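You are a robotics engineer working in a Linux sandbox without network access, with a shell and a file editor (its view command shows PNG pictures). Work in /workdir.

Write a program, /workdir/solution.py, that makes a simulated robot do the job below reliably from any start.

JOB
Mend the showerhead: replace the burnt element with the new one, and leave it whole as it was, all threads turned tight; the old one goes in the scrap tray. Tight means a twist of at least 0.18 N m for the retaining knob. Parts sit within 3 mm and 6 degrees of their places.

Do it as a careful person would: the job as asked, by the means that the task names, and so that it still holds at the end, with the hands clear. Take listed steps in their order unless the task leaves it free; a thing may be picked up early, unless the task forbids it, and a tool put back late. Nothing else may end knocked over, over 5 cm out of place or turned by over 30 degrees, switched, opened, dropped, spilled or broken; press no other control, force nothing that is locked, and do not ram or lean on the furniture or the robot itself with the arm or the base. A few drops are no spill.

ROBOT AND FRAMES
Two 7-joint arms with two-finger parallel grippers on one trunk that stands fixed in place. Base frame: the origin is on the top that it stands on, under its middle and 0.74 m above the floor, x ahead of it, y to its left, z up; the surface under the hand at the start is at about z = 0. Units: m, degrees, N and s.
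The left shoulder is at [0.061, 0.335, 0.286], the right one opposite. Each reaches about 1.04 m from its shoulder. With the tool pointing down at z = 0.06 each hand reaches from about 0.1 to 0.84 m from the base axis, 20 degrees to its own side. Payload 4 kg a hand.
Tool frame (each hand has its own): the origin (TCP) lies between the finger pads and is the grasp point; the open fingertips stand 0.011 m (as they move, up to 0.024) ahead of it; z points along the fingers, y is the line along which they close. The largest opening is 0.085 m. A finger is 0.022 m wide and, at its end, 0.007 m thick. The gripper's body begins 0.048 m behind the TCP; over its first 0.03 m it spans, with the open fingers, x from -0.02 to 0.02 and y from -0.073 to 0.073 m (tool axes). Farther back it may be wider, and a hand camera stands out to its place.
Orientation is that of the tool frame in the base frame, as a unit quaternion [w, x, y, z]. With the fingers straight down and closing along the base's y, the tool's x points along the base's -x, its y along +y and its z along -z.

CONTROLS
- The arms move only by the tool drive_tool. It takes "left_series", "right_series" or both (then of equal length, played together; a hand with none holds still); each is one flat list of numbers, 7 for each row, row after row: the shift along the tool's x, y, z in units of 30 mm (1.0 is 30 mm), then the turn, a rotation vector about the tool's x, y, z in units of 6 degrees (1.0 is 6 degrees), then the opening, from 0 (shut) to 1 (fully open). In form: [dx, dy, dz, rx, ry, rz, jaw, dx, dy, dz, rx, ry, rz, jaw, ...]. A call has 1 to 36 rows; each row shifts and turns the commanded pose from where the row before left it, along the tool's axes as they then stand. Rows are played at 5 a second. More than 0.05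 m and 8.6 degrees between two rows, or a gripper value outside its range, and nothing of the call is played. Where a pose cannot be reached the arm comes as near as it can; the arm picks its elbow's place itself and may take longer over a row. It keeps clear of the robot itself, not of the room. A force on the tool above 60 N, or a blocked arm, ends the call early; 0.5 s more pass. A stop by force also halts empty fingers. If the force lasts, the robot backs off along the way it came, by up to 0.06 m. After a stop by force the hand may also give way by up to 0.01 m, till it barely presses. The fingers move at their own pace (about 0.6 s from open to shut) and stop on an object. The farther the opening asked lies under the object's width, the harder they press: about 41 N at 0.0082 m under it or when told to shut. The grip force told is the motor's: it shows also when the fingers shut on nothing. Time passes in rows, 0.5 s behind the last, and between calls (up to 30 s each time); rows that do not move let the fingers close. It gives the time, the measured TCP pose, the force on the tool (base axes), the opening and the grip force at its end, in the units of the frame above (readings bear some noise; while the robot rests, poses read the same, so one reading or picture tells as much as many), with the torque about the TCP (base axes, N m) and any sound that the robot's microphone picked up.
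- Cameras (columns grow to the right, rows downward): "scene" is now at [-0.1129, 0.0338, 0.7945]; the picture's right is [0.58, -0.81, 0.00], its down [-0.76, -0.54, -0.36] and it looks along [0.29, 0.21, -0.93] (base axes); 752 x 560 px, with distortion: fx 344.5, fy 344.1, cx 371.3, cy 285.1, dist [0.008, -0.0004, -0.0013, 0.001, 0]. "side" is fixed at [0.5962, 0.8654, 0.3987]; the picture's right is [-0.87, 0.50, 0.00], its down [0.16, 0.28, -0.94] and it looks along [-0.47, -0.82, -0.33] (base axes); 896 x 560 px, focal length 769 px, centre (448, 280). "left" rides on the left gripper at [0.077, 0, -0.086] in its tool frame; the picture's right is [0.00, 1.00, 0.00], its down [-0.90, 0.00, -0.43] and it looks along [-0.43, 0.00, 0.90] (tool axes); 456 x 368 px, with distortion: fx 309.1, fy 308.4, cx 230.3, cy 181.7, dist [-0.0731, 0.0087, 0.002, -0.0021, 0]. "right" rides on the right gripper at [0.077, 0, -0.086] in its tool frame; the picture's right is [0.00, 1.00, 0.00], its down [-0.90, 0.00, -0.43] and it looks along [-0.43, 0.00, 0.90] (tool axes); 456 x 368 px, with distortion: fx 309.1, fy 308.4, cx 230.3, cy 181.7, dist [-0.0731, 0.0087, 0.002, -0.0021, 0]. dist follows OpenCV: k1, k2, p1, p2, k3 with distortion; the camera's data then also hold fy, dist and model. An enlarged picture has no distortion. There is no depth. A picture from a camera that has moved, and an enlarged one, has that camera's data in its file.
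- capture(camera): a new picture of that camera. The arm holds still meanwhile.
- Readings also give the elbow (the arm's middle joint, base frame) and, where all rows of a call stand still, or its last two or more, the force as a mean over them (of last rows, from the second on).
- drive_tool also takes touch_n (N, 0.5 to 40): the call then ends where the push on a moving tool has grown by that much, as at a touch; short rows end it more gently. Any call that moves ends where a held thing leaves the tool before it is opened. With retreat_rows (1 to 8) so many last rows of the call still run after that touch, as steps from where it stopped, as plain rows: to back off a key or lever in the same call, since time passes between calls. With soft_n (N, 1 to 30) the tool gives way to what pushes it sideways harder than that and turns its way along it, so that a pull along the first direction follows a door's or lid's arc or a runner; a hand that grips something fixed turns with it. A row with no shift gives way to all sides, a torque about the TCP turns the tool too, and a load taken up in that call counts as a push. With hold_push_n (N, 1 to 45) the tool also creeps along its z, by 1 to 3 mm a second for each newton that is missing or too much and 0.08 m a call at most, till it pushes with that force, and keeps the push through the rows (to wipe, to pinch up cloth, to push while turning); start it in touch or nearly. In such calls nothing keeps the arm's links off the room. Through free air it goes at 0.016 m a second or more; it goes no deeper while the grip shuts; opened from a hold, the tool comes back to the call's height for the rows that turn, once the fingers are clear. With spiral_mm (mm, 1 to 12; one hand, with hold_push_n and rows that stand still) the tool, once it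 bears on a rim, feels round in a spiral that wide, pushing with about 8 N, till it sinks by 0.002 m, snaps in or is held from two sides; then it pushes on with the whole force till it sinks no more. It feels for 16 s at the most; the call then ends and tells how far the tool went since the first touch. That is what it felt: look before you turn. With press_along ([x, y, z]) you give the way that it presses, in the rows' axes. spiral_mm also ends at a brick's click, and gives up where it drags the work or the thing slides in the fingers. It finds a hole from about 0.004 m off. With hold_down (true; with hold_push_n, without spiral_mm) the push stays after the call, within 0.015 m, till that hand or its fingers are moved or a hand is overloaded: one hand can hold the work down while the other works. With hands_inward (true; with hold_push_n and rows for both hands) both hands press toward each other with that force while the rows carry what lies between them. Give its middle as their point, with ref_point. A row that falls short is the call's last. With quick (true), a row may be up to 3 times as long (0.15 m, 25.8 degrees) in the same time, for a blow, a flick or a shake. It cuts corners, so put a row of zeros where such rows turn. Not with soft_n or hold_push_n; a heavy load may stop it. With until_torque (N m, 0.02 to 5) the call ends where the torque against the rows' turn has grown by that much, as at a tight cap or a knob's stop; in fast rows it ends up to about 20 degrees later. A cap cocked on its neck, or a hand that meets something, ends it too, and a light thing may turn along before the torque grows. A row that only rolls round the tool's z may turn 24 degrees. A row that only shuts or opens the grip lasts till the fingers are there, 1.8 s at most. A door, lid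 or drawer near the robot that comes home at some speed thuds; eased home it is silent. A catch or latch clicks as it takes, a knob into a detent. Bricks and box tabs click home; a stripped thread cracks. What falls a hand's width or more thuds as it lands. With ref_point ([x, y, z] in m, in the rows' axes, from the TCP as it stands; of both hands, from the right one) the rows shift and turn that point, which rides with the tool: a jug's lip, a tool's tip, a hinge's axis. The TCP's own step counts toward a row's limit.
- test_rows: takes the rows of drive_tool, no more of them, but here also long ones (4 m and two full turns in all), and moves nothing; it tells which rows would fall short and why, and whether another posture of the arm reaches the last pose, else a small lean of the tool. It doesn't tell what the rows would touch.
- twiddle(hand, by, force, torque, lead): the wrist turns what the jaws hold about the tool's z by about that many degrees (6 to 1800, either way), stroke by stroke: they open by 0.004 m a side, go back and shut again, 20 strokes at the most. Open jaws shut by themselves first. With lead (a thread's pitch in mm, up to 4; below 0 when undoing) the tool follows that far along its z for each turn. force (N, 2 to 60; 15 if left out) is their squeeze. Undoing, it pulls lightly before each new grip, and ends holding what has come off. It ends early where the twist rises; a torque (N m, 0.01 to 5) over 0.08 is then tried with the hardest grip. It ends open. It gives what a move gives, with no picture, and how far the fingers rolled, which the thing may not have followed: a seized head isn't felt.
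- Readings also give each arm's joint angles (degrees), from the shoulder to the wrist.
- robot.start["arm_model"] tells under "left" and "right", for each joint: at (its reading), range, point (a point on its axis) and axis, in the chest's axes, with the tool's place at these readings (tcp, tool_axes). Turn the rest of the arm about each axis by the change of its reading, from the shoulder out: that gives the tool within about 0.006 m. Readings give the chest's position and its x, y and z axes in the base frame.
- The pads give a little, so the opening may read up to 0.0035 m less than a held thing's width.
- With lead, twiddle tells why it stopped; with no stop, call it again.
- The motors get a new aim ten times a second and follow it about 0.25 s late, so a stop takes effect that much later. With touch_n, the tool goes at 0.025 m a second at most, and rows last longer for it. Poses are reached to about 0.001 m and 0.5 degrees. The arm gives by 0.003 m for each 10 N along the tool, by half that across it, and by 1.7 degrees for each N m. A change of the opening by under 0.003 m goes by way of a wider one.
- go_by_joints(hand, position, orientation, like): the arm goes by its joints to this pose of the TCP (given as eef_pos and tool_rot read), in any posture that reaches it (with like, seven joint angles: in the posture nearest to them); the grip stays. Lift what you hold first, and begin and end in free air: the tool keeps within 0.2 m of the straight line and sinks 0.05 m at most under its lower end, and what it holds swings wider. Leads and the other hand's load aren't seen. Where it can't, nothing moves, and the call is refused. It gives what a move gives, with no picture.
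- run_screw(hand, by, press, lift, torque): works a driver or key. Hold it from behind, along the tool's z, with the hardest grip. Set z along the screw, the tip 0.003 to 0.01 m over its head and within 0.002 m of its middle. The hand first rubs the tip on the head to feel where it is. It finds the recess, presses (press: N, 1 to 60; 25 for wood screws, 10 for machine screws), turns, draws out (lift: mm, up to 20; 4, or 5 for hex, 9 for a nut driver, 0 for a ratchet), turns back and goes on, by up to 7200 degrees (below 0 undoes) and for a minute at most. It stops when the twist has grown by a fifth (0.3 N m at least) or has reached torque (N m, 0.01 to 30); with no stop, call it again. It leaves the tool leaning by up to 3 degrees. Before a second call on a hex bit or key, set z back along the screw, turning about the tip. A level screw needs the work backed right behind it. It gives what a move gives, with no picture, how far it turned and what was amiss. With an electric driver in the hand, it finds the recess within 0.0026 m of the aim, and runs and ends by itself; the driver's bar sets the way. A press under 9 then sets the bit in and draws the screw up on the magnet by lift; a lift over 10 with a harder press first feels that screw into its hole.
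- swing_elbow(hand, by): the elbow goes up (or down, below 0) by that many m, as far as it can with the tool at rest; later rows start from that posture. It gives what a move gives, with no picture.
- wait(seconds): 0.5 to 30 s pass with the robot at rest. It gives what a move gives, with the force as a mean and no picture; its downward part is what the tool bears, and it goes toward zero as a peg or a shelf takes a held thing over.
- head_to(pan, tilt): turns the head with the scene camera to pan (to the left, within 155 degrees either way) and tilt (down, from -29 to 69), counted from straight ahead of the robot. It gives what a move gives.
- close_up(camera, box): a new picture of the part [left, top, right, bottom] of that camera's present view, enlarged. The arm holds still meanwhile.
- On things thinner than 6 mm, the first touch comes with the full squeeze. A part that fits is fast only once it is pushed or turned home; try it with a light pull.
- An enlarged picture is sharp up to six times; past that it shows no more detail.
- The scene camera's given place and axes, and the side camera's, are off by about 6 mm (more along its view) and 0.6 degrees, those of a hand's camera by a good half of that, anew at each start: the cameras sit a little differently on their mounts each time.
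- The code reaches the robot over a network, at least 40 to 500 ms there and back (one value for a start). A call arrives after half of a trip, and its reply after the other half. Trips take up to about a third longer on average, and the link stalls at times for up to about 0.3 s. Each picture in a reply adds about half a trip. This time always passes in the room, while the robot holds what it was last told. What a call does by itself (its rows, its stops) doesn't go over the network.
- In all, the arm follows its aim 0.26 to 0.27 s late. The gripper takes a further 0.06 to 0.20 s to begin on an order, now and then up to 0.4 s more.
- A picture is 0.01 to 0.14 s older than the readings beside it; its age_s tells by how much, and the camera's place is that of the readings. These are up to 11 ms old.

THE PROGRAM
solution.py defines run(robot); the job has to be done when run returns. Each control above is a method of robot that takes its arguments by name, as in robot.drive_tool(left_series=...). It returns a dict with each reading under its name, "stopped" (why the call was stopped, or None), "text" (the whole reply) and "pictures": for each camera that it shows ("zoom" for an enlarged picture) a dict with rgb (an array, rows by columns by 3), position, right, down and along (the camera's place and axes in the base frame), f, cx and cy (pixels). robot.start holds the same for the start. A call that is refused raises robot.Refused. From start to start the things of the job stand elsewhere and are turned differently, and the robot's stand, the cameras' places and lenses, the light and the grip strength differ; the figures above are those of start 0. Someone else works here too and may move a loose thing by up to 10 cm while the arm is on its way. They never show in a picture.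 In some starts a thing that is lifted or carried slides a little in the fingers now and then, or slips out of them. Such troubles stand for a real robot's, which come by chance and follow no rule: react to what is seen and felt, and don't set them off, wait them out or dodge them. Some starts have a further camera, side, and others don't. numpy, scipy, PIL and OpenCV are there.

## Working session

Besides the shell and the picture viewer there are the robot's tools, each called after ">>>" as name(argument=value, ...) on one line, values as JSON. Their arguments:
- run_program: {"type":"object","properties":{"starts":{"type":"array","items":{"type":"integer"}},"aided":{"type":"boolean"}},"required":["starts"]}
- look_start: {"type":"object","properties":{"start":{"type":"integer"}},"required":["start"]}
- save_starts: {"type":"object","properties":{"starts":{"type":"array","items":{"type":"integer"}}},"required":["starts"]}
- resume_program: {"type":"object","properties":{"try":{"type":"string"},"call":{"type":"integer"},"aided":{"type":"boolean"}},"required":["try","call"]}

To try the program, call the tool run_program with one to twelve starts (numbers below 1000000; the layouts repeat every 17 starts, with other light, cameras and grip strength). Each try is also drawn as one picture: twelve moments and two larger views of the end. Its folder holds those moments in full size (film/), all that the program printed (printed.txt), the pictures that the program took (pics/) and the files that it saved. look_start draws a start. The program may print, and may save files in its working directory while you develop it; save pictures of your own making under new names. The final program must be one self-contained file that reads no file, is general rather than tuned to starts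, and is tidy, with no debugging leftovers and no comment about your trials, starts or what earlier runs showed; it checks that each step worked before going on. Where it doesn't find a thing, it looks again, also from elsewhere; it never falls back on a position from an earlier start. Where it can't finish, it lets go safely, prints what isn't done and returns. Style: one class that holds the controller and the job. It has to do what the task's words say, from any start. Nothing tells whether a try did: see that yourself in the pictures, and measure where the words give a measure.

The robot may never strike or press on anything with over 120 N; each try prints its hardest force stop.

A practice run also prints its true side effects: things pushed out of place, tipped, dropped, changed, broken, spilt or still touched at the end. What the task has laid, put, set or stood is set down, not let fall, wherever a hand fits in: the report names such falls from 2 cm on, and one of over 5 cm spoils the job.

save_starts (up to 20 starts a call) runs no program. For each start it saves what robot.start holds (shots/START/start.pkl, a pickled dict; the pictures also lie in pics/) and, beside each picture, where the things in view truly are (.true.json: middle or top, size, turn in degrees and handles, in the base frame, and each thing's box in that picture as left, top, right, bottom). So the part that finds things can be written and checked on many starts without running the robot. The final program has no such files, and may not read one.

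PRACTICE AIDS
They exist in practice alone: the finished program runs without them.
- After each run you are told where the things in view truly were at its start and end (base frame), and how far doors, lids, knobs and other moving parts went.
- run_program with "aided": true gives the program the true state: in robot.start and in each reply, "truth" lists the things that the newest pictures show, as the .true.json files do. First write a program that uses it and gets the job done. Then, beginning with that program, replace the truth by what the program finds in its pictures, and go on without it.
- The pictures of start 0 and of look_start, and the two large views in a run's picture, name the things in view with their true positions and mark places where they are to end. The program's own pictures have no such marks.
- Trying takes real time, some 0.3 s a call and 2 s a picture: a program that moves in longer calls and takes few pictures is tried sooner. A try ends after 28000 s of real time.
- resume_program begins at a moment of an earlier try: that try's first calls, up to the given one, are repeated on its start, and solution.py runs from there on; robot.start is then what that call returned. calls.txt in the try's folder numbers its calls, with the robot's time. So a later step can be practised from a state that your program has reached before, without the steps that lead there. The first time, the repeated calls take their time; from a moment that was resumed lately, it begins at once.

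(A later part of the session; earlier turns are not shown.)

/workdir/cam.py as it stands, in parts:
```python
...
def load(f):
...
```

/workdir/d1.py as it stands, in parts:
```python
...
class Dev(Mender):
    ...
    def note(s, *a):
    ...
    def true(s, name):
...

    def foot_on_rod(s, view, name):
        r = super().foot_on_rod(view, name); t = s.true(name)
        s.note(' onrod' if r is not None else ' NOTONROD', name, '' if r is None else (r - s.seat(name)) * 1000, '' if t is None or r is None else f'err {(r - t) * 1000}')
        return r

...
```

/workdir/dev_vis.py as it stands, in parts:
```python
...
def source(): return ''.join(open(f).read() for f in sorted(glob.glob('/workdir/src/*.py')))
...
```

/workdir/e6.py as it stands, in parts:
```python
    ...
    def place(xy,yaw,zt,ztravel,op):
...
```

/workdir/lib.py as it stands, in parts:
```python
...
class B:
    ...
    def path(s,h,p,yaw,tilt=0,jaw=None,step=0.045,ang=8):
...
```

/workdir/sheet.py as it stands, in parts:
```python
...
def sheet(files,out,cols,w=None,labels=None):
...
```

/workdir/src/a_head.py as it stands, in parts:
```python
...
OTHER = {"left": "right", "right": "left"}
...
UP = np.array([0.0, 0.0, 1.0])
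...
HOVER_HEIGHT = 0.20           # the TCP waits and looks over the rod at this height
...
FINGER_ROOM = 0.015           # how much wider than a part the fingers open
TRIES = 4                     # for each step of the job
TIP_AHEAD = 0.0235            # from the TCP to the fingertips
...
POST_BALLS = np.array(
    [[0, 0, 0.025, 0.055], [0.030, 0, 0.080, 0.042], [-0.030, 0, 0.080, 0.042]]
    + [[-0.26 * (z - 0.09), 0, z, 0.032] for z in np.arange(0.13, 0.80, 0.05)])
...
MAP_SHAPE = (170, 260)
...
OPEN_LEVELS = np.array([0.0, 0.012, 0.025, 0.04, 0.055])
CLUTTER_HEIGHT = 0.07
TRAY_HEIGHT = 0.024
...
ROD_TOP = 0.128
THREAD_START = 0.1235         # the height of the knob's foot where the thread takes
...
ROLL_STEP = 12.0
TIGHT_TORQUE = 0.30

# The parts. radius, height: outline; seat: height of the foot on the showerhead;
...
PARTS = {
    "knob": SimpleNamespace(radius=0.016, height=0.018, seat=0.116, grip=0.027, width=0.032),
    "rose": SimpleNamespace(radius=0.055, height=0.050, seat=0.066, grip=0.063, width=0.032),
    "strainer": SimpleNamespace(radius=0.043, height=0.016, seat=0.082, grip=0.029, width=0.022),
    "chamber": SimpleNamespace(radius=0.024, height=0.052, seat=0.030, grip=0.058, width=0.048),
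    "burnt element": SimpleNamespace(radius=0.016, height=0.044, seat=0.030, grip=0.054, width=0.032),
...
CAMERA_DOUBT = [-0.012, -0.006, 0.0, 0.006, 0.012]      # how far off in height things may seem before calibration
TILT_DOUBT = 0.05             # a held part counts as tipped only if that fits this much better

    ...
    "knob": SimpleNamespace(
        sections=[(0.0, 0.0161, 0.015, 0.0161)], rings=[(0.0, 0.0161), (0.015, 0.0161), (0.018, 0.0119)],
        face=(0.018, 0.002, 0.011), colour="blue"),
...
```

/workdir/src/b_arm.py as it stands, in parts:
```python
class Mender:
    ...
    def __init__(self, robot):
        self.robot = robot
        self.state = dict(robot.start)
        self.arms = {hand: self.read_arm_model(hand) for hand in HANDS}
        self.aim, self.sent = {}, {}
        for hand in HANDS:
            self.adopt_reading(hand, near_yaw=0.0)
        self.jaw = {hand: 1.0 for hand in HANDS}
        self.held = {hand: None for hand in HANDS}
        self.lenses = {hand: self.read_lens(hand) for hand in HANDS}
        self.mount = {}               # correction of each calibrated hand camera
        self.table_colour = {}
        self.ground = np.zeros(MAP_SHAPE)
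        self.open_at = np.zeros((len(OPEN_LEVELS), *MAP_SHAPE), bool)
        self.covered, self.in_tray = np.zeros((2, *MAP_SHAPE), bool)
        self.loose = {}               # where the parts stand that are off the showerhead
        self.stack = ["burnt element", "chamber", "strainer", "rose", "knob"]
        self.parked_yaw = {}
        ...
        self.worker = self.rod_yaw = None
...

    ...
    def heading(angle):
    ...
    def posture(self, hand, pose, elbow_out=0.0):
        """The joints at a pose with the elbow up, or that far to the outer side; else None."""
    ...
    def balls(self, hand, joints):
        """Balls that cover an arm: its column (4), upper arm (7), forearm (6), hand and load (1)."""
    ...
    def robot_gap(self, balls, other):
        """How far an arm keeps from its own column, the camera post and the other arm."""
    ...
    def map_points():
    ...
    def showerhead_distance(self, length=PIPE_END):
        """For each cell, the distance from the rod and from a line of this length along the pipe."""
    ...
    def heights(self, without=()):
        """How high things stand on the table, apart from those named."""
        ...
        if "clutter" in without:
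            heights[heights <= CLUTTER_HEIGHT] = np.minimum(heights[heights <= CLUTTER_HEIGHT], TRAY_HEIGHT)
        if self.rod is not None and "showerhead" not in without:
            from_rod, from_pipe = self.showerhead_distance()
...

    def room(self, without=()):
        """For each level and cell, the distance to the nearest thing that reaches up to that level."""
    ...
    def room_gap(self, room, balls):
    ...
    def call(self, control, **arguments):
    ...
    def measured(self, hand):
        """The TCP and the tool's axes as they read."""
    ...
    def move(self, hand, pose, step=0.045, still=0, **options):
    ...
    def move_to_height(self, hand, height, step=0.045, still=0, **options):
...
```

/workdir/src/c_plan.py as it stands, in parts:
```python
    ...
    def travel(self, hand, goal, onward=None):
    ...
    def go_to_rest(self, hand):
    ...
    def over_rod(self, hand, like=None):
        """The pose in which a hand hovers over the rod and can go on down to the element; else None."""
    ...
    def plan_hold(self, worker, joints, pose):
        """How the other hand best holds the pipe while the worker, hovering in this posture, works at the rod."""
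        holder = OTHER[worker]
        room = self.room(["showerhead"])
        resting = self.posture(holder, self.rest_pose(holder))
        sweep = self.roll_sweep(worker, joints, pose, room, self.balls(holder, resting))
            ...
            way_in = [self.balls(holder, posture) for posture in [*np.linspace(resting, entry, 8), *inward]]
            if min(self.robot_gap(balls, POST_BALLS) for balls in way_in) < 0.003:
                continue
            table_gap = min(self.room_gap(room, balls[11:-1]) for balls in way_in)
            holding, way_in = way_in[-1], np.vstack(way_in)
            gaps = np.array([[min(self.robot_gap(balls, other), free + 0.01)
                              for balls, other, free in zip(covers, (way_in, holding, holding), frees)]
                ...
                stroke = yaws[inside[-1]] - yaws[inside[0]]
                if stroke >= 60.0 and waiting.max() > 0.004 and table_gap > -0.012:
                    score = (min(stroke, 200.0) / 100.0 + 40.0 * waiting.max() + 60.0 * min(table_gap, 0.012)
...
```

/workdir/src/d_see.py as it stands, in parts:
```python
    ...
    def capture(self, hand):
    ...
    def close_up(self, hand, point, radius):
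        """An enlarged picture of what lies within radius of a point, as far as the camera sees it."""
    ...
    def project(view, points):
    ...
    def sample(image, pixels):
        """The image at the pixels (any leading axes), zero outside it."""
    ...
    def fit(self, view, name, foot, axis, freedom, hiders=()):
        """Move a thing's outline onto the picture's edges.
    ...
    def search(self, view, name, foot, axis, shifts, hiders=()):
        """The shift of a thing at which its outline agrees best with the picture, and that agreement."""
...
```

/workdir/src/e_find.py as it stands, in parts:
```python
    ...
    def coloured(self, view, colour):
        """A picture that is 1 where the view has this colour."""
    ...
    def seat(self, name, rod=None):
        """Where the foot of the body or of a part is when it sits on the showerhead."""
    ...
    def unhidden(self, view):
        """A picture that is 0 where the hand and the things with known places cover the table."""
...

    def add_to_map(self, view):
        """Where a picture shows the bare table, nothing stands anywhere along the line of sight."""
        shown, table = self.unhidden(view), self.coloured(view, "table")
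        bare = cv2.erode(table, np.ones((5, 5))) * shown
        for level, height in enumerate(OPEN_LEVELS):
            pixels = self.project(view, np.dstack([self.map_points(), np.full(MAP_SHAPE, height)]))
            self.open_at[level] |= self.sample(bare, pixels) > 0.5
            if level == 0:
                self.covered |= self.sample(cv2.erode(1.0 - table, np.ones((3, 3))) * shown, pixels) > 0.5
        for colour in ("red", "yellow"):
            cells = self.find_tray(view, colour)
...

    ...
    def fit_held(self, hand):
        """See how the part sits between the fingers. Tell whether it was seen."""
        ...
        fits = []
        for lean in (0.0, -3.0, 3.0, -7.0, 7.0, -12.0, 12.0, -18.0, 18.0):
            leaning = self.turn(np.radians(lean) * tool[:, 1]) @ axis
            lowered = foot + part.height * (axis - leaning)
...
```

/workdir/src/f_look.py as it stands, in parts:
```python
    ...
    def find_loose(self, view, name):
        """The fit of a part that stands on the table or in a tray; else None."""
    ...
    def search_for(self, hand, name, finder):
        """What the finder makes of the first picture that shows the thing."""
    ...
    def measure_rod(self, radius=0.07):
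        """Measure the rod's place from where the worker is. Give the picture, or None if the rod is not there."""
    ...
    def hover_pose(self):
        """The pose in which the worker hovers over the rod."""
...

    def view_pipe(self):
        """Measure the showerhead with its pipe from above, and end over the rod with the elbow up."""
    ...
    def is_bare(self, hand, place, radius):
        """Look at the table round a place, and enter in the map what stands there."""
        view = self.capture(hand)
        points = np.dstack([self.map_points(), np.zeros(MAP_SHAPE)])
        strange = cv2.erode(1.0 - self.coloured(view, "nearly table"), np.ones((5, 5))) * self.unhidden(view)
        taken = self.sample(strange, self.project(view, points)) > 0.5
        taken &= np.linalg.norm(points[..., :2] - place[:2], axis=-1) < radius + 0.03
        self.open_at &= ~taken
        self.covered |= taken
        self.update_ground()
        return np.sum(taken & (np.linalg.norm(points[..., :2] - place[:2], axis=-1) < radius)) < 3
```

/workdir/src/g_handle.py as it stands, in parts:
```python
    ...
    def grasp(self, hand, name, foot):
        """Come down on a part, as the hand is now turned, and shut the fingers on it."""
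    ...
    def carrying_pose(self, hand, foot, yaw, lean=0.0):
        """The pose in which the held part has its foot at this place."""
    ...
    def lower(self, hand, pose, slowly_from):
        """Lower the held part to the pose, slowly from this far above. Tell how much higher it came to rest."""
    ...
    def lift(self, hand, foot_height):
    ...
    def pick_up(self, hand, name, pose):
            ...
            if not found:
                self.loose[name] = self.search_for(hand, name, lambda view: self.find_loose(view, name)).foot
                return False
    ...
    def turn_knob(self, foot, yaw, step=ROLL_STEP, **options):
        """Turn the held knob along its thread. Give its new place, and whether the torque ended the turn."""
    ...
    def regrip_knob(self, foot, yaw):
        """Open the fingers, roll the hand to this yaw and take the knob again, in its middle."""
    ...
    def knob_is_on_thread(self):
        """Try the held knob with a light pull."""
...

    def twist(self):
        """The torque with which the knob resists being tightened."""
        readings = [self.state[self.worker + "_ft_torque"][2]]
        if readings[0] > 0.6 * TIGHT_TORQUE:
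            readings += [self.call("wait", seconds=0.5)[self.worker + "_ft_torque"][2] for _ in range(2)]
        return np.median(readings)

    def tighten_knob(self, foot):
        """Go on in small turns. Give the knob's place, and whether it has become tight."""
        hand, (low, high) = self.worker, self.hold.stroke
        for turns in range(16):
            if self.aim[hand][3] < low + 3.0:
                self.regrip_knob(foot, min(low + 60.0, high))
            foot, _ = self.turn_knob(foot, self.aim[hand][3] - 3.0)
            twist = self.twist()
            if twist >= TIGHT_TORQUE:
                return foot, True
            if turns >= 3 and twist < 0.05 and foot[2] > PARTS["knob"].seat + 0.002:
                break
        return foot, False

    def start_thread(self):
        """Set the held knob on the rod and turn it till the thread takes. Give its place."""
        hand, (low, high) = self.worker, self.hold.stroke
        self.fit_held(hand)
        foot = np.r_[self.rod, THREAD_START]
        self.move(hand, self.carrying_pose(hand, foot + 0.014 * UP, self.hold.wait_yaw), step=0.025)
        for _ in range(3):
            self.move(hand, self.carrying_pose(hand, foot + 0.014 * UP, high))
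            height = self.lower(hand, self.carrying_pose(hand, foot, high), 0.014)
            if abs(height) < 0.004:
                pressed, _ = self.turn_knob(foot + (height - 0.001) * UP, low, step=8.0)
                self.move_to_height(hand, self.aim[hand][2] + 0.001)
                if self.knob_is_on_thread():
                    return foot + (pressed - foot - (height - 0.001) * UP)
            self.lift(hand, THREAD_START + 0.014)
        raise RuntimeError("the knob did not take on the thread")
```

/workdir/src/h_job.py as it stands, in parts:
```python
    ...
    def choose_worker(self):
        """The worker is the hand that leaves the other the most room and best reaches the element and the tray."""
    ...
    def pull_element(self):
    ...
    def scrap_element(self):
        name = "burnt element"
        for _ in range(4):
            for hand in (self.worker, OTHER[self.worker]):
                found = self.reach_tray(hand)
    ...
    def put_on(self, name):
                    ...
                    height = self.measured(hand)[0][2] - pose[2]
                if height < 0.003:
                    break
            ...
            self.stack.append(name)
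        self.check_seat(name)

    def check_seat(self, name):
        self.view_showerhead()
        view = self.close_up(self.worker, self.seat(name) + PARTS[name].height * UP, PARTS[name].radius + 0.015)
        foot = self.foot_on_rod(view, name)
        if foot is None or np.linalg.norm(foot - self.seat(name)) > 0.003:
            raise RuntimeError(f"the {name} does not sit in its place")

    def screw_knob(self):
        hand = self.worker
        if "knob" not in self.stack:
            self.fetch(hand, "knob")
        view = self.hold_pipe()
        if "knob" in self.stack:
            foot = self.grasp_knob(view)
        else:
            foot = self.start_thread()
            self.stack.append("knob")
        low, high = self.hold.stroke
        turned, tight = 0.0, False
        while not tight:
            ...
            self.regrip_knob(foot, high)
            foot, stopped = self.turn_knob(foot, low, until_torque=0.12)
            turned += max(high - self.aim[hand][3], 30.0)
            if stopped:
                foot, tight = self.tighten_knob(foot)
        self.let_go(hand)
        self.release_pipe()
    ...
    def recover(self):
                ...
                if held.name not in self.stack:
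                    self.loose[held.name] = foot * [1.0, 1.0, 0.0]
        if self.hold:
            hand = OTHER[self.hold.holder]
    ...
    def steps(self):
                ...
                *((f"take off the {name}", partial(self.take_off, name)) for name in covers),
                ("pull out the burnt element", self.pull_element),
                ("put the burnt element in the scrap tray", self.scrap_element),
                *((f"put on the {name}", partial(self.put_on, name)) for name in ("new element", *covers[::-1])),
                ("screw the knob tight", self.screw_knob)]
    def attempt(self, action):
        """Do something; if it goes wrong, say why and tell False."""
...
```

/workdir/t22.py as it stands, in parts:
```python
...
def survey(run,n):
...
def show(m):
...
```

View /workdir/v/a.png

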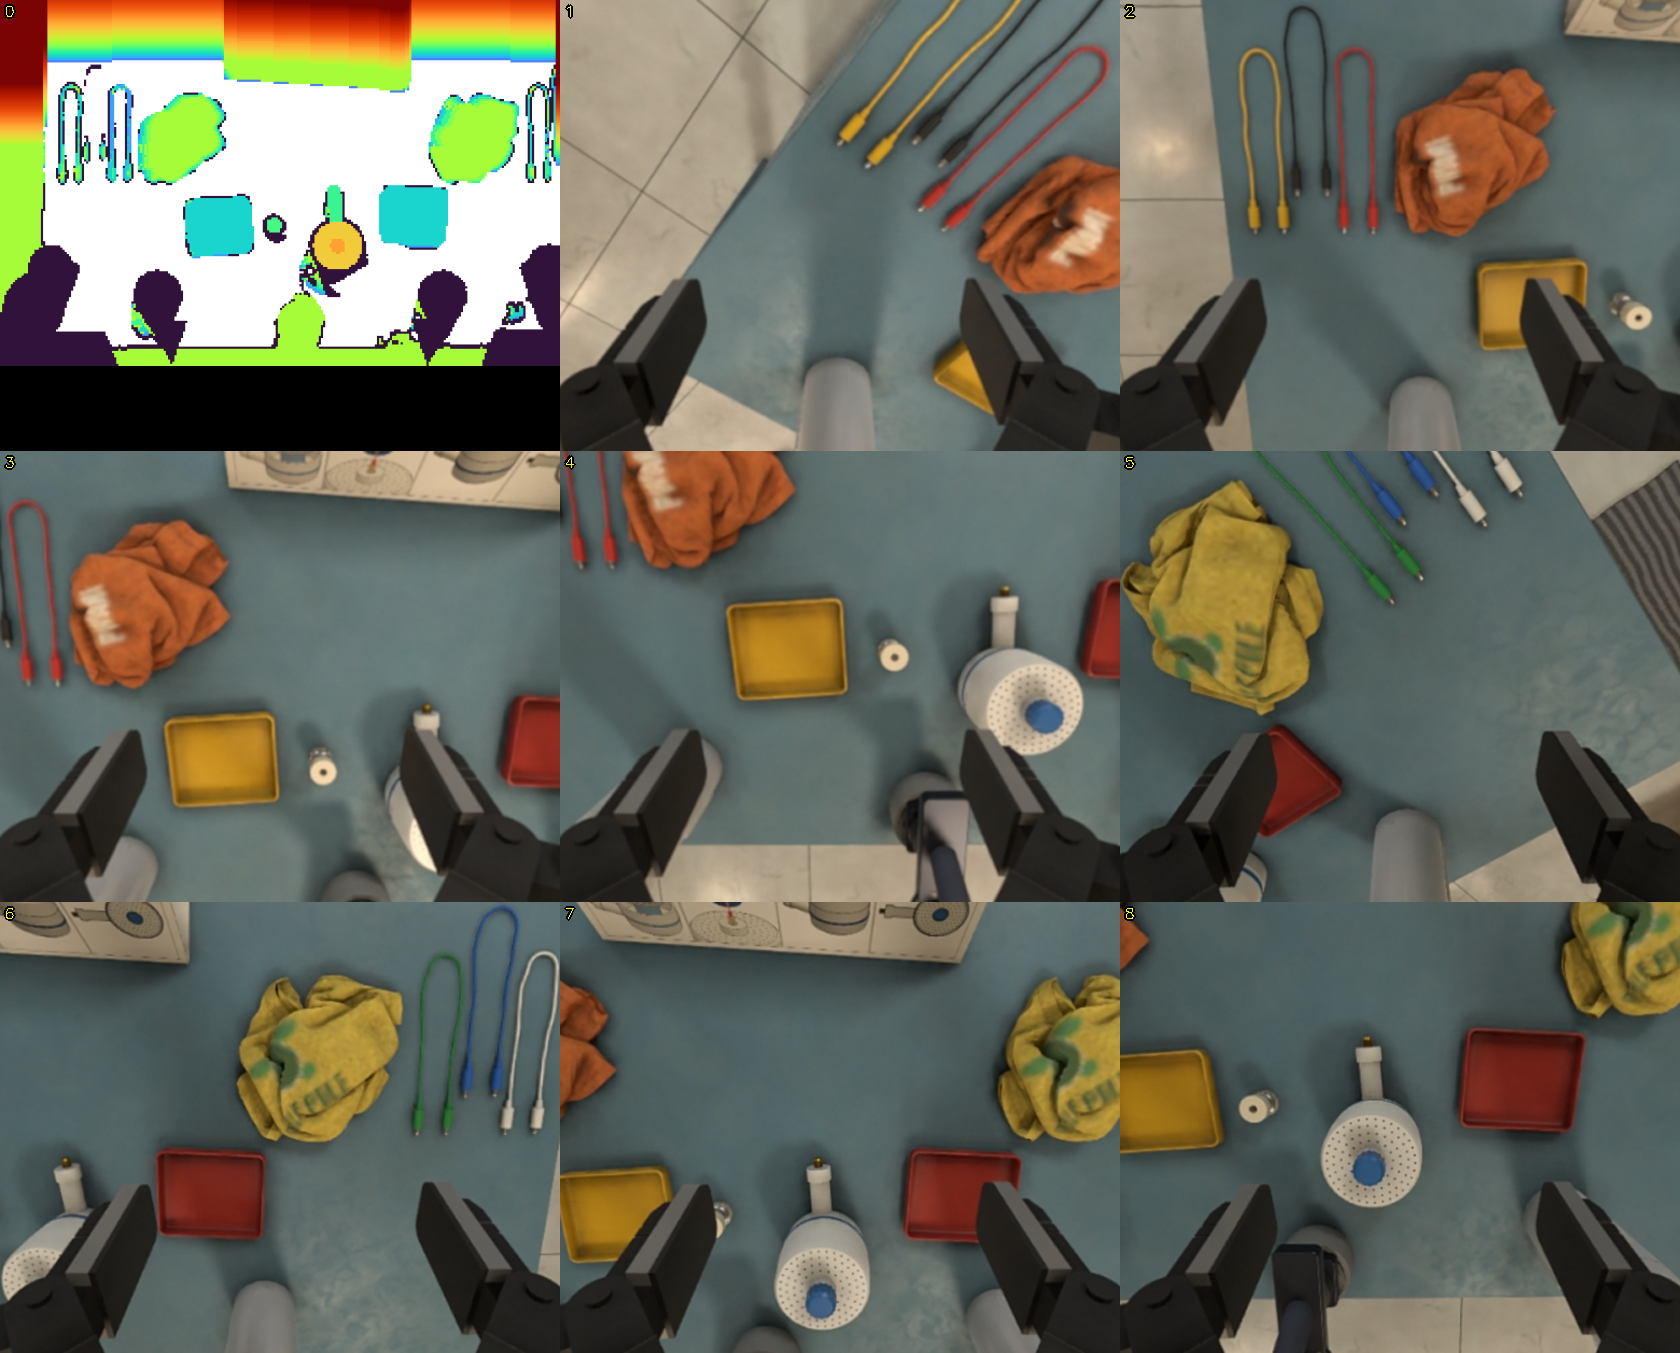

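```bash
cd /workdir && cat > /tmp/y.py <<'EOF'
import sys; sys.path.insert(0,'/workdir')
from dev_vis import *
import dev_vis
src=source().replace("            holding, way_in = way_in[-1], np.vstack(way_in)\n","            gs=[self.room_gap(room, balls[11:-1]) for balls in way_in]; k=int(np.argmin(gs)); bb=way_in[k][11:-1]; i=int(np.argmin([self.room_gap(room,b[None]) for b in bb])); print('   e',elbow_out,lean,'table',round(table_gap,3),k,len(gs),i,bb[i])\n            holding, way_in = way_in[-1], np.vstack(way_in)\n").replace("                if stroke >= 60.0","                print('       run',stroke,round(waiting.max(),4))\n                if stroke >= 60.0")
G={}; exec(src,G)
m=G['Mender'](NS(start=pickle.load(open('shots/12/start.pkl','rb'))))
for f in ('v/map29.pkl','v/map12.pkl'):
    m.__dict__.update(pickle.load(open(f,'rb'))); print(m.rod,m.pipe)
    for h in('left','right'):
        hv=m.over_rod(h); j=m.posture(h,hv); print(h); print(m.plan_hold(h,j,hv))
EOF
python /tmp/y.py
```

```text
[ 0.177  -0.0868] 3.786272410834876
left
   e 0.0 36.0 table -0.015 13 14 7 [ 0.2556 -0.0586  0.0235  0.015 ]
       run 240.0 0.03
   e 0.0 30.0 table -0.015 13 14 7 [ 0.2563 -0.0585  0.0231  0.015 ]
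       run 240.0 0.0283
   e 0.0 25.0 table -0.015 12 13 7 [ 0.2569 -0.0585  0.0227  0.015 ]
       run 240.0 0.0223
   e 0.1 36.0 table -0.015 13 14 7 [ 0.2556 -0.0586  0.0235  0.015 ]
       run 240.0 0.03
   e 0.1 30.0 table -0.015 13 14 7 [ 0.2563 -0.0585  0.0231  0.015 ]
       run 240.0 0.0283
   e 0.1 25.0 table -0.015 12 13 7 [ 0.2569 -0.0585  0.0227  0.015 ]
       run 240.0 0.0229
   e 0.17 36.0 table -0.015 13 14 7 [ 0.2556 -0.0586  0.0235  0.015 ]
       run 240.0 0.03
   e 0.17 30.0 table -0.015 13 14 7 [ 0.2563 -0.0585  0.0231  0.015 ]
       run 240.0 0.0283
   e 0.17 25.0 table -0.015 12 13 7 [ 0.2569 -0.0585  0.0227  0.015 ]
       run 240.0 0.0229
   e 0.22 36.0 table -0.015 13 14 7 [ 0.2556 -0.0586  0.0235  0.015 ]
       run 240.0 0.03
   e 0.22 30.0 table -0.015 13 14 7 [ 0.2563 -0.0585  0.0231  0.015 ]
       run 240.0 0.0283
   e 0.22 25.0 table -0.015 12 13 7 [ 0.2569 -0.0585  0.0227  0.015 ]
       run 240.0 0.0229
None
right
   e 0.0 36.0 table -0.015 13 14 7 [ 0.2556 -0.0586  0.0235  0.015 ]
       run 239.99999999999997 0.03
   e 0.0 30.0 table -0.015 13 14 7 [ 0.2563 -0.0585  0.0231  0.015 ]
       run 239.99999999999997 0.0278
   e 0.0 25.0 table -0.015 12 13 7 [ 0.2569 -0.0585  0.0227  0.015 ]
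       run 239.99999999999997 0.0238
   e 0.1 36.0 table -0.015 13 14 7 [ 0.2556 -0.0586  0.0235  0.015 ]
       run 239.99999999999997 0.03
   e 0.1 30.0 table -0.015 13 14 7 [ 0.2563 -0.0585  0.0231  0.015 ]
       run 239.99999999999997 0.0278
   e 0.1 25.0 table -0.015 12 13 7 [ 0.2569 -0.0585  0.0227  0.015 ]
       run 239.99999999999997 0.0238
   e 0.17 36.0 table -0.015 13 14 7 [ 0.2556 -0.0586  0.0235  0.015 ]
       run 239.99999999999997 0.03
   e 0.17 30.0 table -0.015 13 14 7 [ 0.2563 -0.0585  0.0231  0.015 ]
       run 239.99999999999997 0.0278
   e 0.17 25.0 table -0.015 12 13 7 [ 0.2569 -0.0585  0.0227  0.015 ]
       run 239.99999999999997 0.0238
None
[ 0.1808 -0.0833] 3.372352202430527
left
   e 0.0 36.0 table 0.059 13 14 8 [ 0.2817 -0.1114  0.0494  0.022 ]
       run 240.0 0.03
   e 0.0 30.0 table 0.059 13 14 8 [ 0.2796 -0.1115  0.0508  0.022 ]
       run 240.0 0.0283
   e 0.0 25.0 table 0.059 12 13 8 [ 0.2777 -0.1116  0.0517  0.022 ]
       run 240.0 0.023
   e 0.1 36.0 table 0.059 13 14 8 [ 0.2817 -0.1114  0.0494  0.022 ]
       run 240.0 0.03
   e 0.1 30.0 table 0.059 13 14 8 [ 0.2796 -0.1115  0.0508  0.022 ]
       run 240.0 0.0283
   e 0.1 25.0 table 0.059 12 13 8 [ 0.2777 -0.1116  0.0517  0.022 ]
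       run 240.0 0.0235
   e 0.17 36.0 table 0.059 13 14 8 [ 0.2817 -0.1114  0.0494  0.022 ]
       run 240.0 0.03
   e 0.17 30.0 table 0.059 13 14 8 [ 0.2796 -0.1115  0.0508  0.022 ]
       run 240.0 0.0283
   e 0.17 25.0 table 0.059 12 13 8 [ 0.2778 -0.1116  0.0517  0.022 ]
       run 240.0 0.0235
   e 0.22 36.0 table 0.059 13 14 8 [ 0.2817 -0.1114  0.0494  0.022 ]
       run 240.0 0.03
   e 0.22 30.0 table 0.059 13 14 8 [ 0.2796 -0.1115  0.0508  0.022 ]
       run 240.0 0.0283
   e 0.22 25.0 table 0.059 12 13 8 [ 0.2778 -0.1116  0.0518  0.022 ]
       run 240.0 0.0235
namespace(score=4.42, holder='right', elbow_out=0.0, lean=36.0, wait_yaw=126.26792800738795, stroke=(6.267928007387951, 246.26792800738795))
right
   e 0.0 36.0 table 0.059 13 14 8 [ 0.2817 -0.1114  0.0494  0.022 ]
       run 240.0 0.03
   e 0.0 30.0 table 0.059 13 14 8 [ 0.2796 -0.1115  0.0508  0.022 ]
       run 240.0 0.0278
   e 0.0 25.0 table 0.059 12 13 8 [ 0.2777 -0.1116  0.0518  0.022 ]
       run 240.0 0.0238
   e 0.1 36.0 table 0.059 13 14 8 [ 0.2817 -0.1114  0.0494  0.022 ]
       run 240.0 0.03
   e 0.1 30.0 table 0.059 13 14 8 [ 0.2796 -0.1115  0.0508  0.022 ]
       run 240.0 0.0278
   e 0.1 25.0 table 0.059 12 13 8 [ 0.2777 -0.1116  0.0517  0.022 ]
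       run 240.0 0.0238
   e 0.17 36.0 table 0.059 13 14 8 [ 0.2817 -0.1114  0.0494  0.022 ]
       run 240.0 0.03
   e 0.17 30.0 table 0.059 13 14 8 [ 0.2796 -0.1115  0.0508  0.022 ]
       run 240.0 0.0278
   e 0.17 25.0 table 0.059 12 13 8 [ 0.2777 -0.1116  0.0518  0.022 ]
       run 240.0 0.0238
namespace(score=4.42, holder='left', elbow_out=0.0, lean=36.0, wait_yaw=223.96425362518482, stroke=(115.96425362518482, 355.9642536251848))
```

```bash
cd /workdir && cp -r src /tmp/src_bak1 && python - <<'EOF'
import re
def sub(f,a,b,n=1):
    s=open(f).read(); assert s.count(a)==n,(f,a,s.count(a)); open(f,'w').write(s.replace(a,b))
A,B,C,E,F,Gh,H=['src/'+x for x in('a_head.py','b_arm.py','c_plan.py','e_find.py','f_look.py','g_handle.py','h_job.py')]
# --- map
sub(E,'''        shown, table = self.unhidden(view), self.coloured(view, "table")
        bare = cv2.erode(table, np.ones((5, 5))) * shown
        for level, height in enumerate(OPEN_LEVELS):
            pixels = self.project(view, np.dstack([self.map_points(), np.full(MAP_SHAPE, height)]))
            self.open_at[level] |= self.sample(bare, pixels) > 0.5
            if level == 0:
                self.covered |= self.sample(cv2.erode(1.0 - table, np.ones((3, 3))) * shown, pixels) > 0.5
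''','''        bare = cv2.erode(self.coloured(view, "table"), np.ones((5, 5))) * self.unhidden(view)
        for level, height in enumerate(OPEN_LEVELS):
            pixels = self.project(view, np.dstack([self.map_points(), np.full(MAP_SHAPE, height)]))
            self.open_at[level] |= self.sample(bare, pixels) > 0.5
        self.covered |= self.strange_cells(view)
''')
sub(E,'''    def add_to_map(self, view):''','''    def strange_cells(self, view):
        """The cells, apart from those round the showerhead, where a picture shows neither table nor a known thing."""
        strange = cv2.erode(1.0 - self.coloured(view, "nearly table"), np.ones((4, 4))) * self.unhidden(view)
        cells = self.sample(strange, self.project(view, np.dstack([self.map_points(), np.zeros(MAP_SHAPE)]))) > 0.5
        from_rod, from_pipe = self.showerhead_distance()
        return cells & (from_rod > 0.085) & (from_pipe > 0.045)

    def add_to_map(self, view):''')
sub(F,'''        view = self.capture(hand)
        points = np.dstack([self.map_points(), np.zeros(MAP_SHAPE)])
        strange = cv2.erode(1.0 - self.coloured(view, "nearly table"), np.ones((5, 5))) * self.unhidden(view)
        taken = self.sample(strange, self.project(view, points)) > 0.5
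        taken &= np.linalg.norm(points[..., :2] - place[:2], axis=-1) < radius + 0.03
''','''        distance = np.linalg.norm(self.map_points() - place[:2], axis=-1)
        taken = self.strange_cells(self.capture(hand)) & (distance < radius + 0.03)
''')
sub(F,'''        return np.sum(taken & (np.linalg.norm(points[..., :2] - place[:2], axis=-1) < radius)) < 3''','''        return np.sum(taken & (distance < radius)) < 3''')
sub(B,'''            heights[heights <= CLUTTER_HEIGHT] = np.minimum(heights[heights <= CLUTTER_HEIGHT], TRAY_HEIGHT)
''','''            heights[(heights <= CLUTTER_HEIGHT) & ~self.in_tray] = 0.0
''')
sub(C,'''        room = self.room(["showerhead"])
        resting =''','''        room, solid_room = self.room(["showerhead"]), self.room(["showerhead", "clutter"])
        resting =''')
sub(C,'''            if min(self.robot_gap(balls, POST_BALLS) for balls in way_in) < 0.003:
                continue
''','''            if any(self.robot_gap(balls, POST_BALLS) < 0.003 or self.room_gap(solid_room, balls[11:-1]) < -0.012
                   for balls in way_in):
                continue
''')
sub(C," and waiting.max() > 0.004 and table_gap > -0.012:"," and waiting.max() > 0.004:")
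# --- knob
sub(A,"sections=[(0.0, 0.0161, 0.015, 0.0161)], rings=[(0.0, 0.0161), (0.015, 0.0161), (0.018, 0.0119)]","sections=[(0.0, 0.0158, 0.015, 0.0158)], rings=[(0.0, 0.0158), (0.015, 0.0158), (0.018, 0.0119)]")
sub(A,'''TIGHT_TORQUE = 0.30
''','''THREAD_TURN = 32.0            # the thread takes within this turn
THREAD_SEARCHES = ((0.0016, 5), (0.003, 8))      # radius and number of the places tried round the rod's middle
SEATING_TORQUE = 0.22
LAST_TURN = 30.0
TIGHT_TORQUE = 0.22
''')
sub(E,'''        for lean in (0.0, -3.0, 3.0, -7.0, 7.0, -12.0, 12.0, -18.0, 18.0):
''','''        for lean in HELD_LEANS[:1] if held.name == "knob" else HELD_LEANS:
''')
sub(A,'''TILT_DOUBT =''','''HELD_LEANS = (0.0, -3.0, 3.0, -7.0, 7.0, -12.0, 12.0, -18.0, 18.0)      # the knob is too low to show a lean
TILT_DOUBT =''')
s=open(Gh).read(); i=s.index('    def twist(self):')
s=s[:i]+'''    def twist(self):
        """The torque with which the knob resists being tightened."""
        readings = [self.state[self.worker + "_ft_torque"][2]]
        readings += [self.call("wait", seconds=0.5)[self.worker + "_ft_torque"][2] for _ in range(2)]
        return np.median(readings)

    def tighten_knob(self, foot):
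        """Turn the seated knob on, slowly, as far as the pads take it along. Tell whether it has become tight."""
        hand, (low, high) = self.worker, self.hold.stroke
        for _ in range(3):
            if self.aim[hand][3] < low + LAST_TURN:
                self.regrip_knob(foot, min(low + 2.0 * LAST_TURN, high))
            self.turn_knob(foot, self.aim[hand][3] - LAST_TURN, step=5.0)
            twist = self.twist()
            if twist >= TIGHT_TORQUE or twist < 0.1:
                break
        return twist >= TIGHT_TORQUE

    def try_thread(self, place, yaw):
        """Set the held knob on the rod at this place and turn it under a light push. Tell whether the thread took."""
        hand, foot = self.worker, np.r_[place, THREAD_START]
        rest = self.lower(hand, self.carrying_pose(hand, foot, yaw), 0.014)
        pressed = max(min(rest - 0.0015, -0.001), rest - 0.005)
        self.turn_knob(foot + pressed * UP, yaw - THREAD_TURN, step=8.0)
        self.move_to_height(hand, self.measured(hand)[0][2])
        if self.knob_is_on_thread():
            return True
        self.lift(hand, THREAD_START + 0.014)
        return False

    def start_thread(self):
        """Get the held knob onto its thread, trying round the rod's middle if need be."""
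        hand = self.worker
        yaw = max(self.hold.wait_yaw, self.hold.stroke[0] + THREAD_TURN)
        for radius, count in THREAD_SEARCHES:
            self.move(hand, np.r_[self.rod, HOVER_HEIGHT, yaw, 0.0], step=0.008, still=1)
            self.measure_rod()
            self.fit_held(hand)
            places = [self.rod] + [self.rod + radius * self.heading(yaw + 360.0 * k / count) for k in range(count)]
            if any(self.try_thread(place, yaw) for place in places):
                return
        raise RuntimeError("the knob did not take on the thread")
'''
open(Gh,'w').write(s)
sub(H,'''            foot = self.start_thread()
            self.stack.append("knob")
''','''            self.start_thread()
            self.stack.append("knob")
            foot = np.r_[self.rod, THREAD_START]
''')
sub(H,'''            foot, stopped = self.turn_knob(foot, low, until_torque=0.12)
            turned += max(high - self.aim[hand][3], 30.0)
            if stopped:
                foot, tight = self.tighten_knob(foot)
''','''            foot, stopped = self.turn_knob(foot, low, until_torque=SEATING_TORQUE)
            turned += max(high - self.aim[hand][3], LAST_TURN)
            tight = stopped and self.tighten_knob(foot)
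''')
EOF
grep -n "" runs/018_start31/log.txt | head -60; ls runs | tail -26
```

```text
1: 22   37.4  find knob [197.47  51.59 121.7 ] 0.8 73
2: 22   37.4  see rose [196.32  51.33  69.37] moved [-1.15 -0.26  3.37] 0.72 110 err [6.32 3.33 3.37]
3: 22   37.4  find knob [195.96  51.05 121.19] 0.85 72
4: 22   37.4  see rose [195.31  49.99  68.01] moved [-0.65 -1.06  2.01] 0.86 107 err [5.31 1.99 2.01]
5: 22   37.4  find knob [187.97  51.33 116.12] 0.81 73
6: 22   37.4  see rose [189.5   49.1   71.21] moved [ 1.53 -2.23  5.21] 0.74 105 err [-0.5   1.1   5.21]
7: 22   37.4  find new element [ 42.24 175.33   1.99] 0.7 73
8: 22   37.4  find new element [ 39.43 175.54  -3.86] 0.68 56
9: 22   37.4  find new element [ 46.59 173.17   7.53] 0.78 82
10: 22   37.4  find new element [ 511.81 -137.51   -4.05] 0.51 82
11: 22   37.4  plan left (4.39, 0.0, 36.0, 100, array([-32., 208.]))
12: 22   37.4  plan right (4.22, 0.1, 30.0, 290, array([122., 362.]))
13: 25   52.2  see rose [191.27  49.04  71.78] moved [-4.04 -0.95  5.78] 0.77 108 err [1.27 1.04 5.78]
14: 27   54.6  see rose [191.63  48.78  71.3 ] moved [ 0.36 -0.26  5.3 ] 0.76 107 err [1.63 0.78 5.3 ]
15: 36   68.2  mount right 4 [-1.68 -0.27  5.39  3.37  4.07  1.9 ]
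16: 38   75.6  see rose [189.99  48.13  66.07] moved [-1.65 -0.65  0.07] 0.74 99 err [-0.01  0.13  0.07]
17: 38   75.6  plan right (4.22, 0.1, 30.0, 290, array([122., 362.]))
18: 42   84.4  see rose [190.    48.2   65.99] moved [ 0.01  0.07 -0.01] 0.77 109 err [-0.    0.2  -0.01]
19: 46   89.7  see rose [190.    48.53  65.97] moved [ 0.01  0.33 -0.03] 0.79 109 err [ 0.    0.53 -0.03]
20: 46   89.7  onrod knob [-0.13  0.06 -0.37] err [-0.13  0.59 -0.37]
21: 49   95.1  grasp right knob [290.4   0. ] [ 0.33  0.   26.3 ] 0.0313 [0.6, 0.9, 0.2]
22: 50   95.1 K initial past initial -0.0 body 145.0 hand 290.4 [-0.05, -0.03, 0.06]
23: 52  103.0  turn 122 194 116.2 False [1.1, 1.5, -0.6] [0.02, 0.0, 0.08] 0.0317
24: 53  103.0 K loosened past initial -72.0 body 145.0 hand 194.4 [0.02, 0.0, 0.08]
25: 55  114.4  turn 218 145 115.7 True [-0.4, 0.3, -0.4] [0.06, 0.0, -0.12] 0.0317
26: 56  114.4 K step 2.5 tau 0.12 stop True rolled 73 past initial 1.0 body 145.0 hand 145.2 [0.06, 0.0, -0.12]
27: 58  120.2  turn 218 210 116.0 True [-0.8, 0.3, 2.1] [-0.13, -0.08, -0.16] 0.0316
28: 59  120.2 K step 2.5 tau 0.12 stop True rolled 8 past initial 10.0 body 145.0 hand 210.0 [-0.13, -0.08, -0.16]
29: 61  124.3  turn 218 216 116.0 True [0.2, 0.0, 0.7] [-0.07, -0.11, -0.19] 0.0316
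30: 62  124.3 K step 2.5 tau 0.2 stop True rolled 2 past initial 9.0 body 144.0 hand 216.3 [-0.07, -0.11, -0.19]
31: 64  128.0  turn 218 217 116.0 True [0.2, -0.2, -0.2] [-0.06, 0.1, -0.03] 0.0316
32: 65  128.0 K step 2.5 tau 0.2 stop True rolled 1 past initial 9.0 body 144.0 hand 217.2 [-0.06, 0.1, -0.03]
33: 67  133.4  turn 218 206 116.0 True [0.0, -0.2, 0.8] [-0.18, 0.01, -0.02] 0.0316
34: 68  133.4 K step 2.5 tau 0.25 stop True rolled 12 past initial 16.0 body 144.0 hand 206.5 [-0.18, 0.01, -0.02]
35: 70  137.8  turn 218 217 116.0 True [-0.9, 0.3, 0.5] [-0.18, -0.12, -0.27] 0.0319
36: 71  137.8 K step 2.5 tau 0.25 stop True rolled 2 past initial 15.0 body 143.0 hand 216.7 [-0.18, -0.12, -0.27]
37: 73  141.9  turn 218 217 116.0 True [-0.2, 1.6, 0.4] [0.0, 0.13, -0.1] 0.0319
38: 74  141.9 K step 2.5 tau 0.3 stop True rolled 2 past initial 15.0 body 143.0 hand 216.8 [0.0, 0.13, -0.1]
39: 76  145.6  turn 218 217 116.0 True [-0.6, 0.1, 1.4] [-0.18, -0.07, -0.14] 0.0319
40: 77  145.6 K step 2.5 tau 0.3 stop True rolled 1 past initial 15.0 body 142.0 hand 217.0 [-0.18, -0.07, -0.14]
41: 79  152.0  turn 218 201 115.9 True [-1.5, 1.9, 1.8] [-0.34, -0.11, 0.03] 0.0318
42: 80  152.0 K step 2.5 tau 0.4 stop True rolled 17 past initial 20.0 body 142.0 hand 201.3 [-0.34, -0.11, 0.03]
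43: 82  158.3  turn 122 194 116.2 False [2.9, 1.1, 1.4] [-0.18, 0.01, 0.0] 0.0321
44: 83  158.3 K loosened past initial -52.0 body 142.0 hand 194.4 [-0.18, 0.01, 0.0]
45: 85  165.5  turn 218 150 115.8 True [-0.5, 1.2, 1.5] [-0.15, 0.13, -0.23] 0.0321
46: 86  165.5 K step 6.0 tau 0.3 stop True rolled 68 past initial 16.0 body 142.0 hand 150.5 [-0.15, 0.13, -0.23]
47: 88  172.4  turn 218 197 115.9 True [-0.9, 0.7, 0.3] [-0.11, 0.06, -0.09] 0.0316
48: 89  172.4 K step 6.0 tau 0.3 stop True rolled 21 past initial 23.0 body 141.0 hand 197.5 [-0.11, 0.06, -0.09]
49: 91  176.5  turn 218 218 116.0 True [0.1, -0.8, 0.0] [0.01, 0.12, -0.14] 0.0316
50: 92  176.5 K step 6.0 tau 0.3 stop True rolled 0 past initial 25.0 body 141.0 hand 218.1 [0.01, 0.12, -0.14]
51: 94  183.0  turn 122 194 116.2 False [2.5, 2.1, 1.1] [-0.1, -0.01, -0.07] 0.0314
52: 95  183.0 K loosened past initial -35.0 body 141.0 hand 194.4 [-0.1, -0.01, -0.07]
53: 97  188.4  turn 218 161 115.8 True [-2.4, 0.2, -0.2] [0.17, -0.03, -0.26] 0.0314
54: 98  188.4 K step 12.0 tau 0.3 stop True rolled 57 past initial 16.0 body 141.0 hand 161.2 [0.17, -0.03, -0.26]
55:100  193.2  turn 218 213 116.0 True [-0.8, -0.4, 2.5] [-0.14, -0.04, -0.15] 0.0318
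56:101  193.2 K step 12.0 tau 0.3 stop True rolled 5 past initial 9.0 body 140.0 hand 213.4 [-0.14, -0.04, -0.15]
57:103  199.7  turn 122 194 116.2 False [3.0, 1.7, 1.8] [-0.18, -0.01, -0.02] 0.0318
58:104  199.7 K loosened past initial -63.0 body 140.0 hand 194.4 [-0.18, -0.01, -0.02]
59:107  218.5 K twiddle 0.25 past initial 19.0 body 140.0 hand 158.8 [-0.03, -0.02, 0.01] ['time: 218.5', 'fingers rolled: 67.0', 'strokes: 3', 'stopped: the twist at the wrist rose to the torque asked for']
60:109  224.2  turn 122 194 116.2 False [2.9, 0.7, 2.1] [0.13, -0.11, 0.02] 0.0321
015_start9
016_start0
017_start17
017_start18
017_start19
017_start20
017_start21
017_start22
017_start23
017_start24
017_start25
017_start26
017_start27
017_start28
018_start29
018_start30
018_start31
018_start32
018_start33
018_start34
018_start35
018_start36
018_start37
018_start38
018_start39
018_start40
```

```bash
cd /workdir && grep -h "stop False" runs/018_start*/log.txt | cut -c1-140; grep -h -A3 "twist" runs/017_start1[789]/log.txt | grep twist | head -60
```

```text
119  262.7 K step 2.5 tau 0.5 stop False rolled 85 past initial 29.0 body 139.0 hand 133.4 [-0.1, 0.14, 0.2]
 89  192.2 K step 6.0 tau 0.3 stop False rolled 96 past initial 25.0 body 169.0 hand 154.0 [-0.04, 0.03, 0.46]
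 92  202.7 K step 6.0 tau 0.3 stop False rolled 96 past initial 26.0 body 169.0 hand 154.0 [0.15, 0.02, 0.36]
101  222.3 K step 12.0 tau 0.3 stop False rolled 96 past initial 26.0 body 169.0 hand 154.0 [0.21, -0.07, 0.4]
119  293.1 K step 2.5 tau 0.5 stop False rolled 85 past initial 26.0 body 168.0 hand 165.0 [0.23, -0.05, 0.22]
122  258.5 K step 2.5 tau 0.6 stop False rolled 85 past initial 32.0 body -171.0 hand 138.2 [0.13, -0.08, 0.28]
121  311.8 K step 2.5 tau 0.5 stop False rolled 85 past initial 29.0 body -161.0 hand -8.3 [0.13, 0.04, 0.28]
110  232.1 K step 2.5 tau 0.6 stop False rolled 85 past initial 27.0 body 155.0 hand 98.7 [0.0, 0.0, 0.35]
121  267.0 K step 2.5 tau 0.5 stop False rolled 85 past initial 28.0 body -168.0 hand 40.4 [-0.12, -0.04, 0.37]
287  669.4  twist 126.8 0.02
288  670.7  twist 123.8 0.15
291  674.4  twist 120.8 0.04
292  675.5  twist 117.8 0.15
295  679.2  twist 114.8 0.09
298  682.9  twist 111.8 0.07
301  686.6  twist 108.8 0.08
304  690.3  twist 105.8 0.05
307  693.9  twist 102.8 0.29
310  697.6  twist 99.8 0.39
296  662.8  twist 124.4 0.17
299  666.2  twist 121.4 0.14
300  667.3  twist 118.4 0.15
303  670.8  twist 115.4 0.17
306  674.3  twist 112.4 0.13
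309  677.8  twist 109.4 0.24
310  678.9  twist 106.4 0.18
311  680.0  twist 103.4 0.14
314  683.5  twist 100.4 0.05
317  686.9  twist 97.4 0.13
320  690.4  twist 94.4 0.25
323  693.9  twist 91.4 0.16
326  697.4  twist 88.4 0.18
329  700.8  twist 85.4 0.05
332  704.3  twist 82.4 0.25
335  707.7  twist 79.4 0.23
340  719.1  twist 302.1 0.11
343  722.5  twist 299.1 0.12
346  726.0  twist 296.1 0.25
349  729.5  twist 293.1 0.13
352  732.9  twist 290.1 0.39
```

```bash
cd /workdir && cat > ed.py <<'EOF'
A,B,C,D,E,F,Gh,H=['src/'+x for x in('a_head.py','b_arm.py','c_plan.py','d_see.py','e_find.py','f_look.py','g_handle.py','h_job.py')]
def sub(f,a,b,n=1):
    s=open(f).read(); assert s.count(a)==n,(f,a,s.count(a)); open(f,'w').write(s.replace(a,b))
def method(f,name,new):
    import re
    s=open(f).read(); m=re.search(r'(    @staticmethod\n)?    def '+name+r'\(.*?(?=\n\n    (def |@|# ---)|\n\n\ndef |\n?\Z)',s,re.S); assert m,name
    open(f,'w').write(s[:m.start()]+new.strip('\n')+s[m.end():] if new else s[:m.start()-2]+s[m.end():])
EOF
python - <<'EOF'
from ed import *
sub(A,"TIGHT_TORQUE = 0.22","TIGHT_TORQUE = 0.20")
method(Gh,'tighten_knob','''
    def tighten_knob(self, foot):
        """Turn the seated knob on, slowly, as far as the pads take it along. Give its place, and whether it is tight."""
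        hand, (low, high) = self.worker, self.hold.stroke
        for _ in range(3):
            if self.aim[hand][3] < low + LAST_TURN:
                self.regrip_knob(foot, min(low + 2.0 * LAST_TURN, high))
            foot, _ = self.turn_knob(foot, self.aim[hand][3] - LAST_TURN, step=5.0)
            twist = self.twist()
            if twist >= TIGHT_TORQUE or twist < TIGHT_TORQUE / 2.0:
                break
        return foot, twist >= TIGHT_TORQUE
''')
sub(H,'''            tight = stopped and self.tighten_knob(foot)
''','''            if stopped:
                foot, tight = self.tighten_knob(foot)
''')
sub(B,'''        self.stack = [''','''        self.lost = None              # the hand, name and last place of a part that has left the fingers
        self.stack = [''')
sub(F,'''    def view_pipe(self):''','''    def find_on_rod(self, name):
        """Look for a part on the rod, from other sides too if need be. Give its foot, or None."""
        hand, part = self.worker, PARTS[name]
        self.go_to_rest(OTHER[hand])
        for turn in (60.0, -120.0, 60.0):
            self.travel(hand, self.hover_pose())
            self.measure_rod()
            foot = self.foot_on_rod(self.close_up(hand, self.seat(name) + part.height * UP, part.radius + 0.015), name)
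            if foot is not None:
                return foot
            self.rod_yaw += turn
        return None

    def find_lost(self):
        """Look for the part that has left the fingers: on the rod if it was over it, and else on the table."""
        hand, name, place = self.lost
        if np.linalg.norm(place[:2] - self.rod) < 0.03:
            self.stack += [] if name in self.stack else [name]
            if self.find_on_rod(name) is None:
                self.stack.remove(name)
        if name not in self.stack:
            self.loose[name] = self.search_for(hand, name, partial(self.find_loose, name=name)).foot
        self.lost = None

    def view_pipe(self):''')
sub(Gh,"self.search_for(hand, name, lambda view: self.find_loose(view, name)).foot","self.search_for(hand, name, partial(self.find_loose, name=name)).foot")
method(H,'check_seat','''
    def check_seat(self, name):
        """See that the part sits in its place. One that hangs too high on the rod is taken off again."""
        hand, foot = self.worker, self.find_on_rod(name)
        if foot is None:
            self.stack.remove(name)
            self.lost = (hand, name, self.seat(name))
            raise RuntimeError(f"the {name} is not to be seen on the rod")
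        if np.linalg.norm(foot - self.seat(name)) > SEAT_TOLERANCE:
            if name != "knob":
                self.grasp(hand, name, foot)
                self.lift(hand, ROD_TOP + 0.018)
                self.stack.remove(name)
            raise RuntimeError(f"the {name} does not sit in its place")
''')
sub(H,"if height < 0.003:","if height < SEAT_TOLERANCE:")
sub(A,"PITCH = ","SEAT_TOLERANCE = 0.003\nPITCH = ")
sub(H,'''                    self.loose[held.name] = foot * [1.0, 1.0, 0.0]
''','''                    self.lost = (hand, held.name, foot)
''')
sub(H,'''        name = "burnt element"
        for _ in range(4):''','''        name = "burnt element"
        self.pull_element()
        for _ in range(4):''')
sub(H,'''                ("pull out the burnt element", self.pull_element),
                ("put the burnt element in the scrap tray", self.scrap_element),
''','''                ("move the burnt element to the scrap tray", self.scrap_element),
''')
method(H,'do_step','''
    def get_ready(self):
        if self.worker is None and self.tray is not None:
            self.choose_worker()
        if self.lost:
            self.find_lost()

    def do_step(self, action):
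        for _ in range(TRIES):
            if self.attempt(self.get_ready) and self.attempt(action):
                return True
            self.attempt(self.recover)
        return False
''')
sub(A,"TRIES = 4 ","TRIES = 5 ")
sub('d1.py',"""    def foot_on_rod(s, view, name):
        r = super().foot_on_rod(view, name); t = s.true(name)
        s.note(' onrod' if r is not None else ' NOTONROD', name, ""","""    def fit(s, *a):
        s.last = super().fit(*a); return s.last

    def foot_on_rod(s, view, name):
        r = super().foot_on_rod(view, name); t = s.true(name)
        s.note(' onrod' if r is not None else ' NOTONROD', name, round(s.last.score, 2), s.last.points, """)
EOF
cat > /tmp/z.py <<'EOF'
import sys; sys.path.insert(0,'/workdir')
from t22 import *
from sheet import sheet
ims=[]; L=[]
for run,ns in (('017',range(17,29)),('018',range(29,41))):
    for n in ns:
        if int(sys.argv[1])!=n%2: continue
        m,views=survey(f'{run}_start{n}',n)
        pickle.dump({k:getattr(m,k) for k in('rod','pipe','loose','tray','ground','open_at','in_tray','covered')},open(f'v/map{n}.pkl','wb'))
        ims.append(show(m)); L.append(n)
sheet(ims,f'v/m{sys.argv[1]}.png',3,600,labels=L)
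EOF
(python /tmp/z.py 0 > /tmp/z0.txt 2>&1 &  python /tmp/z.py 1 > /tmp/z1.txt 2>&1; wait); tail -n 3 /tmp/z0.txt /tmp/z1.txt
```

```text
==> /tmp/z0.txt <==
[(1.03, array([ 0.2306, -0.114 ]), 36), (1.06, array([ 0.2286, -0.1109]), 34), (1.15, array([ 0.2283, -0.1112]), 34)]
[(1.03, array([ 0.2795, -0.1046]), 27), (0.89, array([ 0.2823, -0.0966]), 26), (1.18, array([ 0.2746, -0.0973]), 25)]
[(1.08, array([0.149 , 0.0075]), 18), (0.72, array([0.1272, 0.0104]), 14), (1.01, array([0.1478, 0.0001]), 22)]

==> /tmp/z1.txt <==
[(0.86, array([ 0.2486, -0.063 ]), 28), (1.12, array([ 0.2456, -0.0736]), 30), (1.17, array([ 0.2453, -0.0725]), 30)]
[(1.08, array([0.1725, 0.0964]), 16), (1.23, array([0.1724, 0.0963]), 16), (0.93, array([0.1754, 0.1   ]), 14)]
[(1.09, array([0.1148, 0.1699]), -23), (0.72, array([0.1288, 0.1472]), -16)]
```

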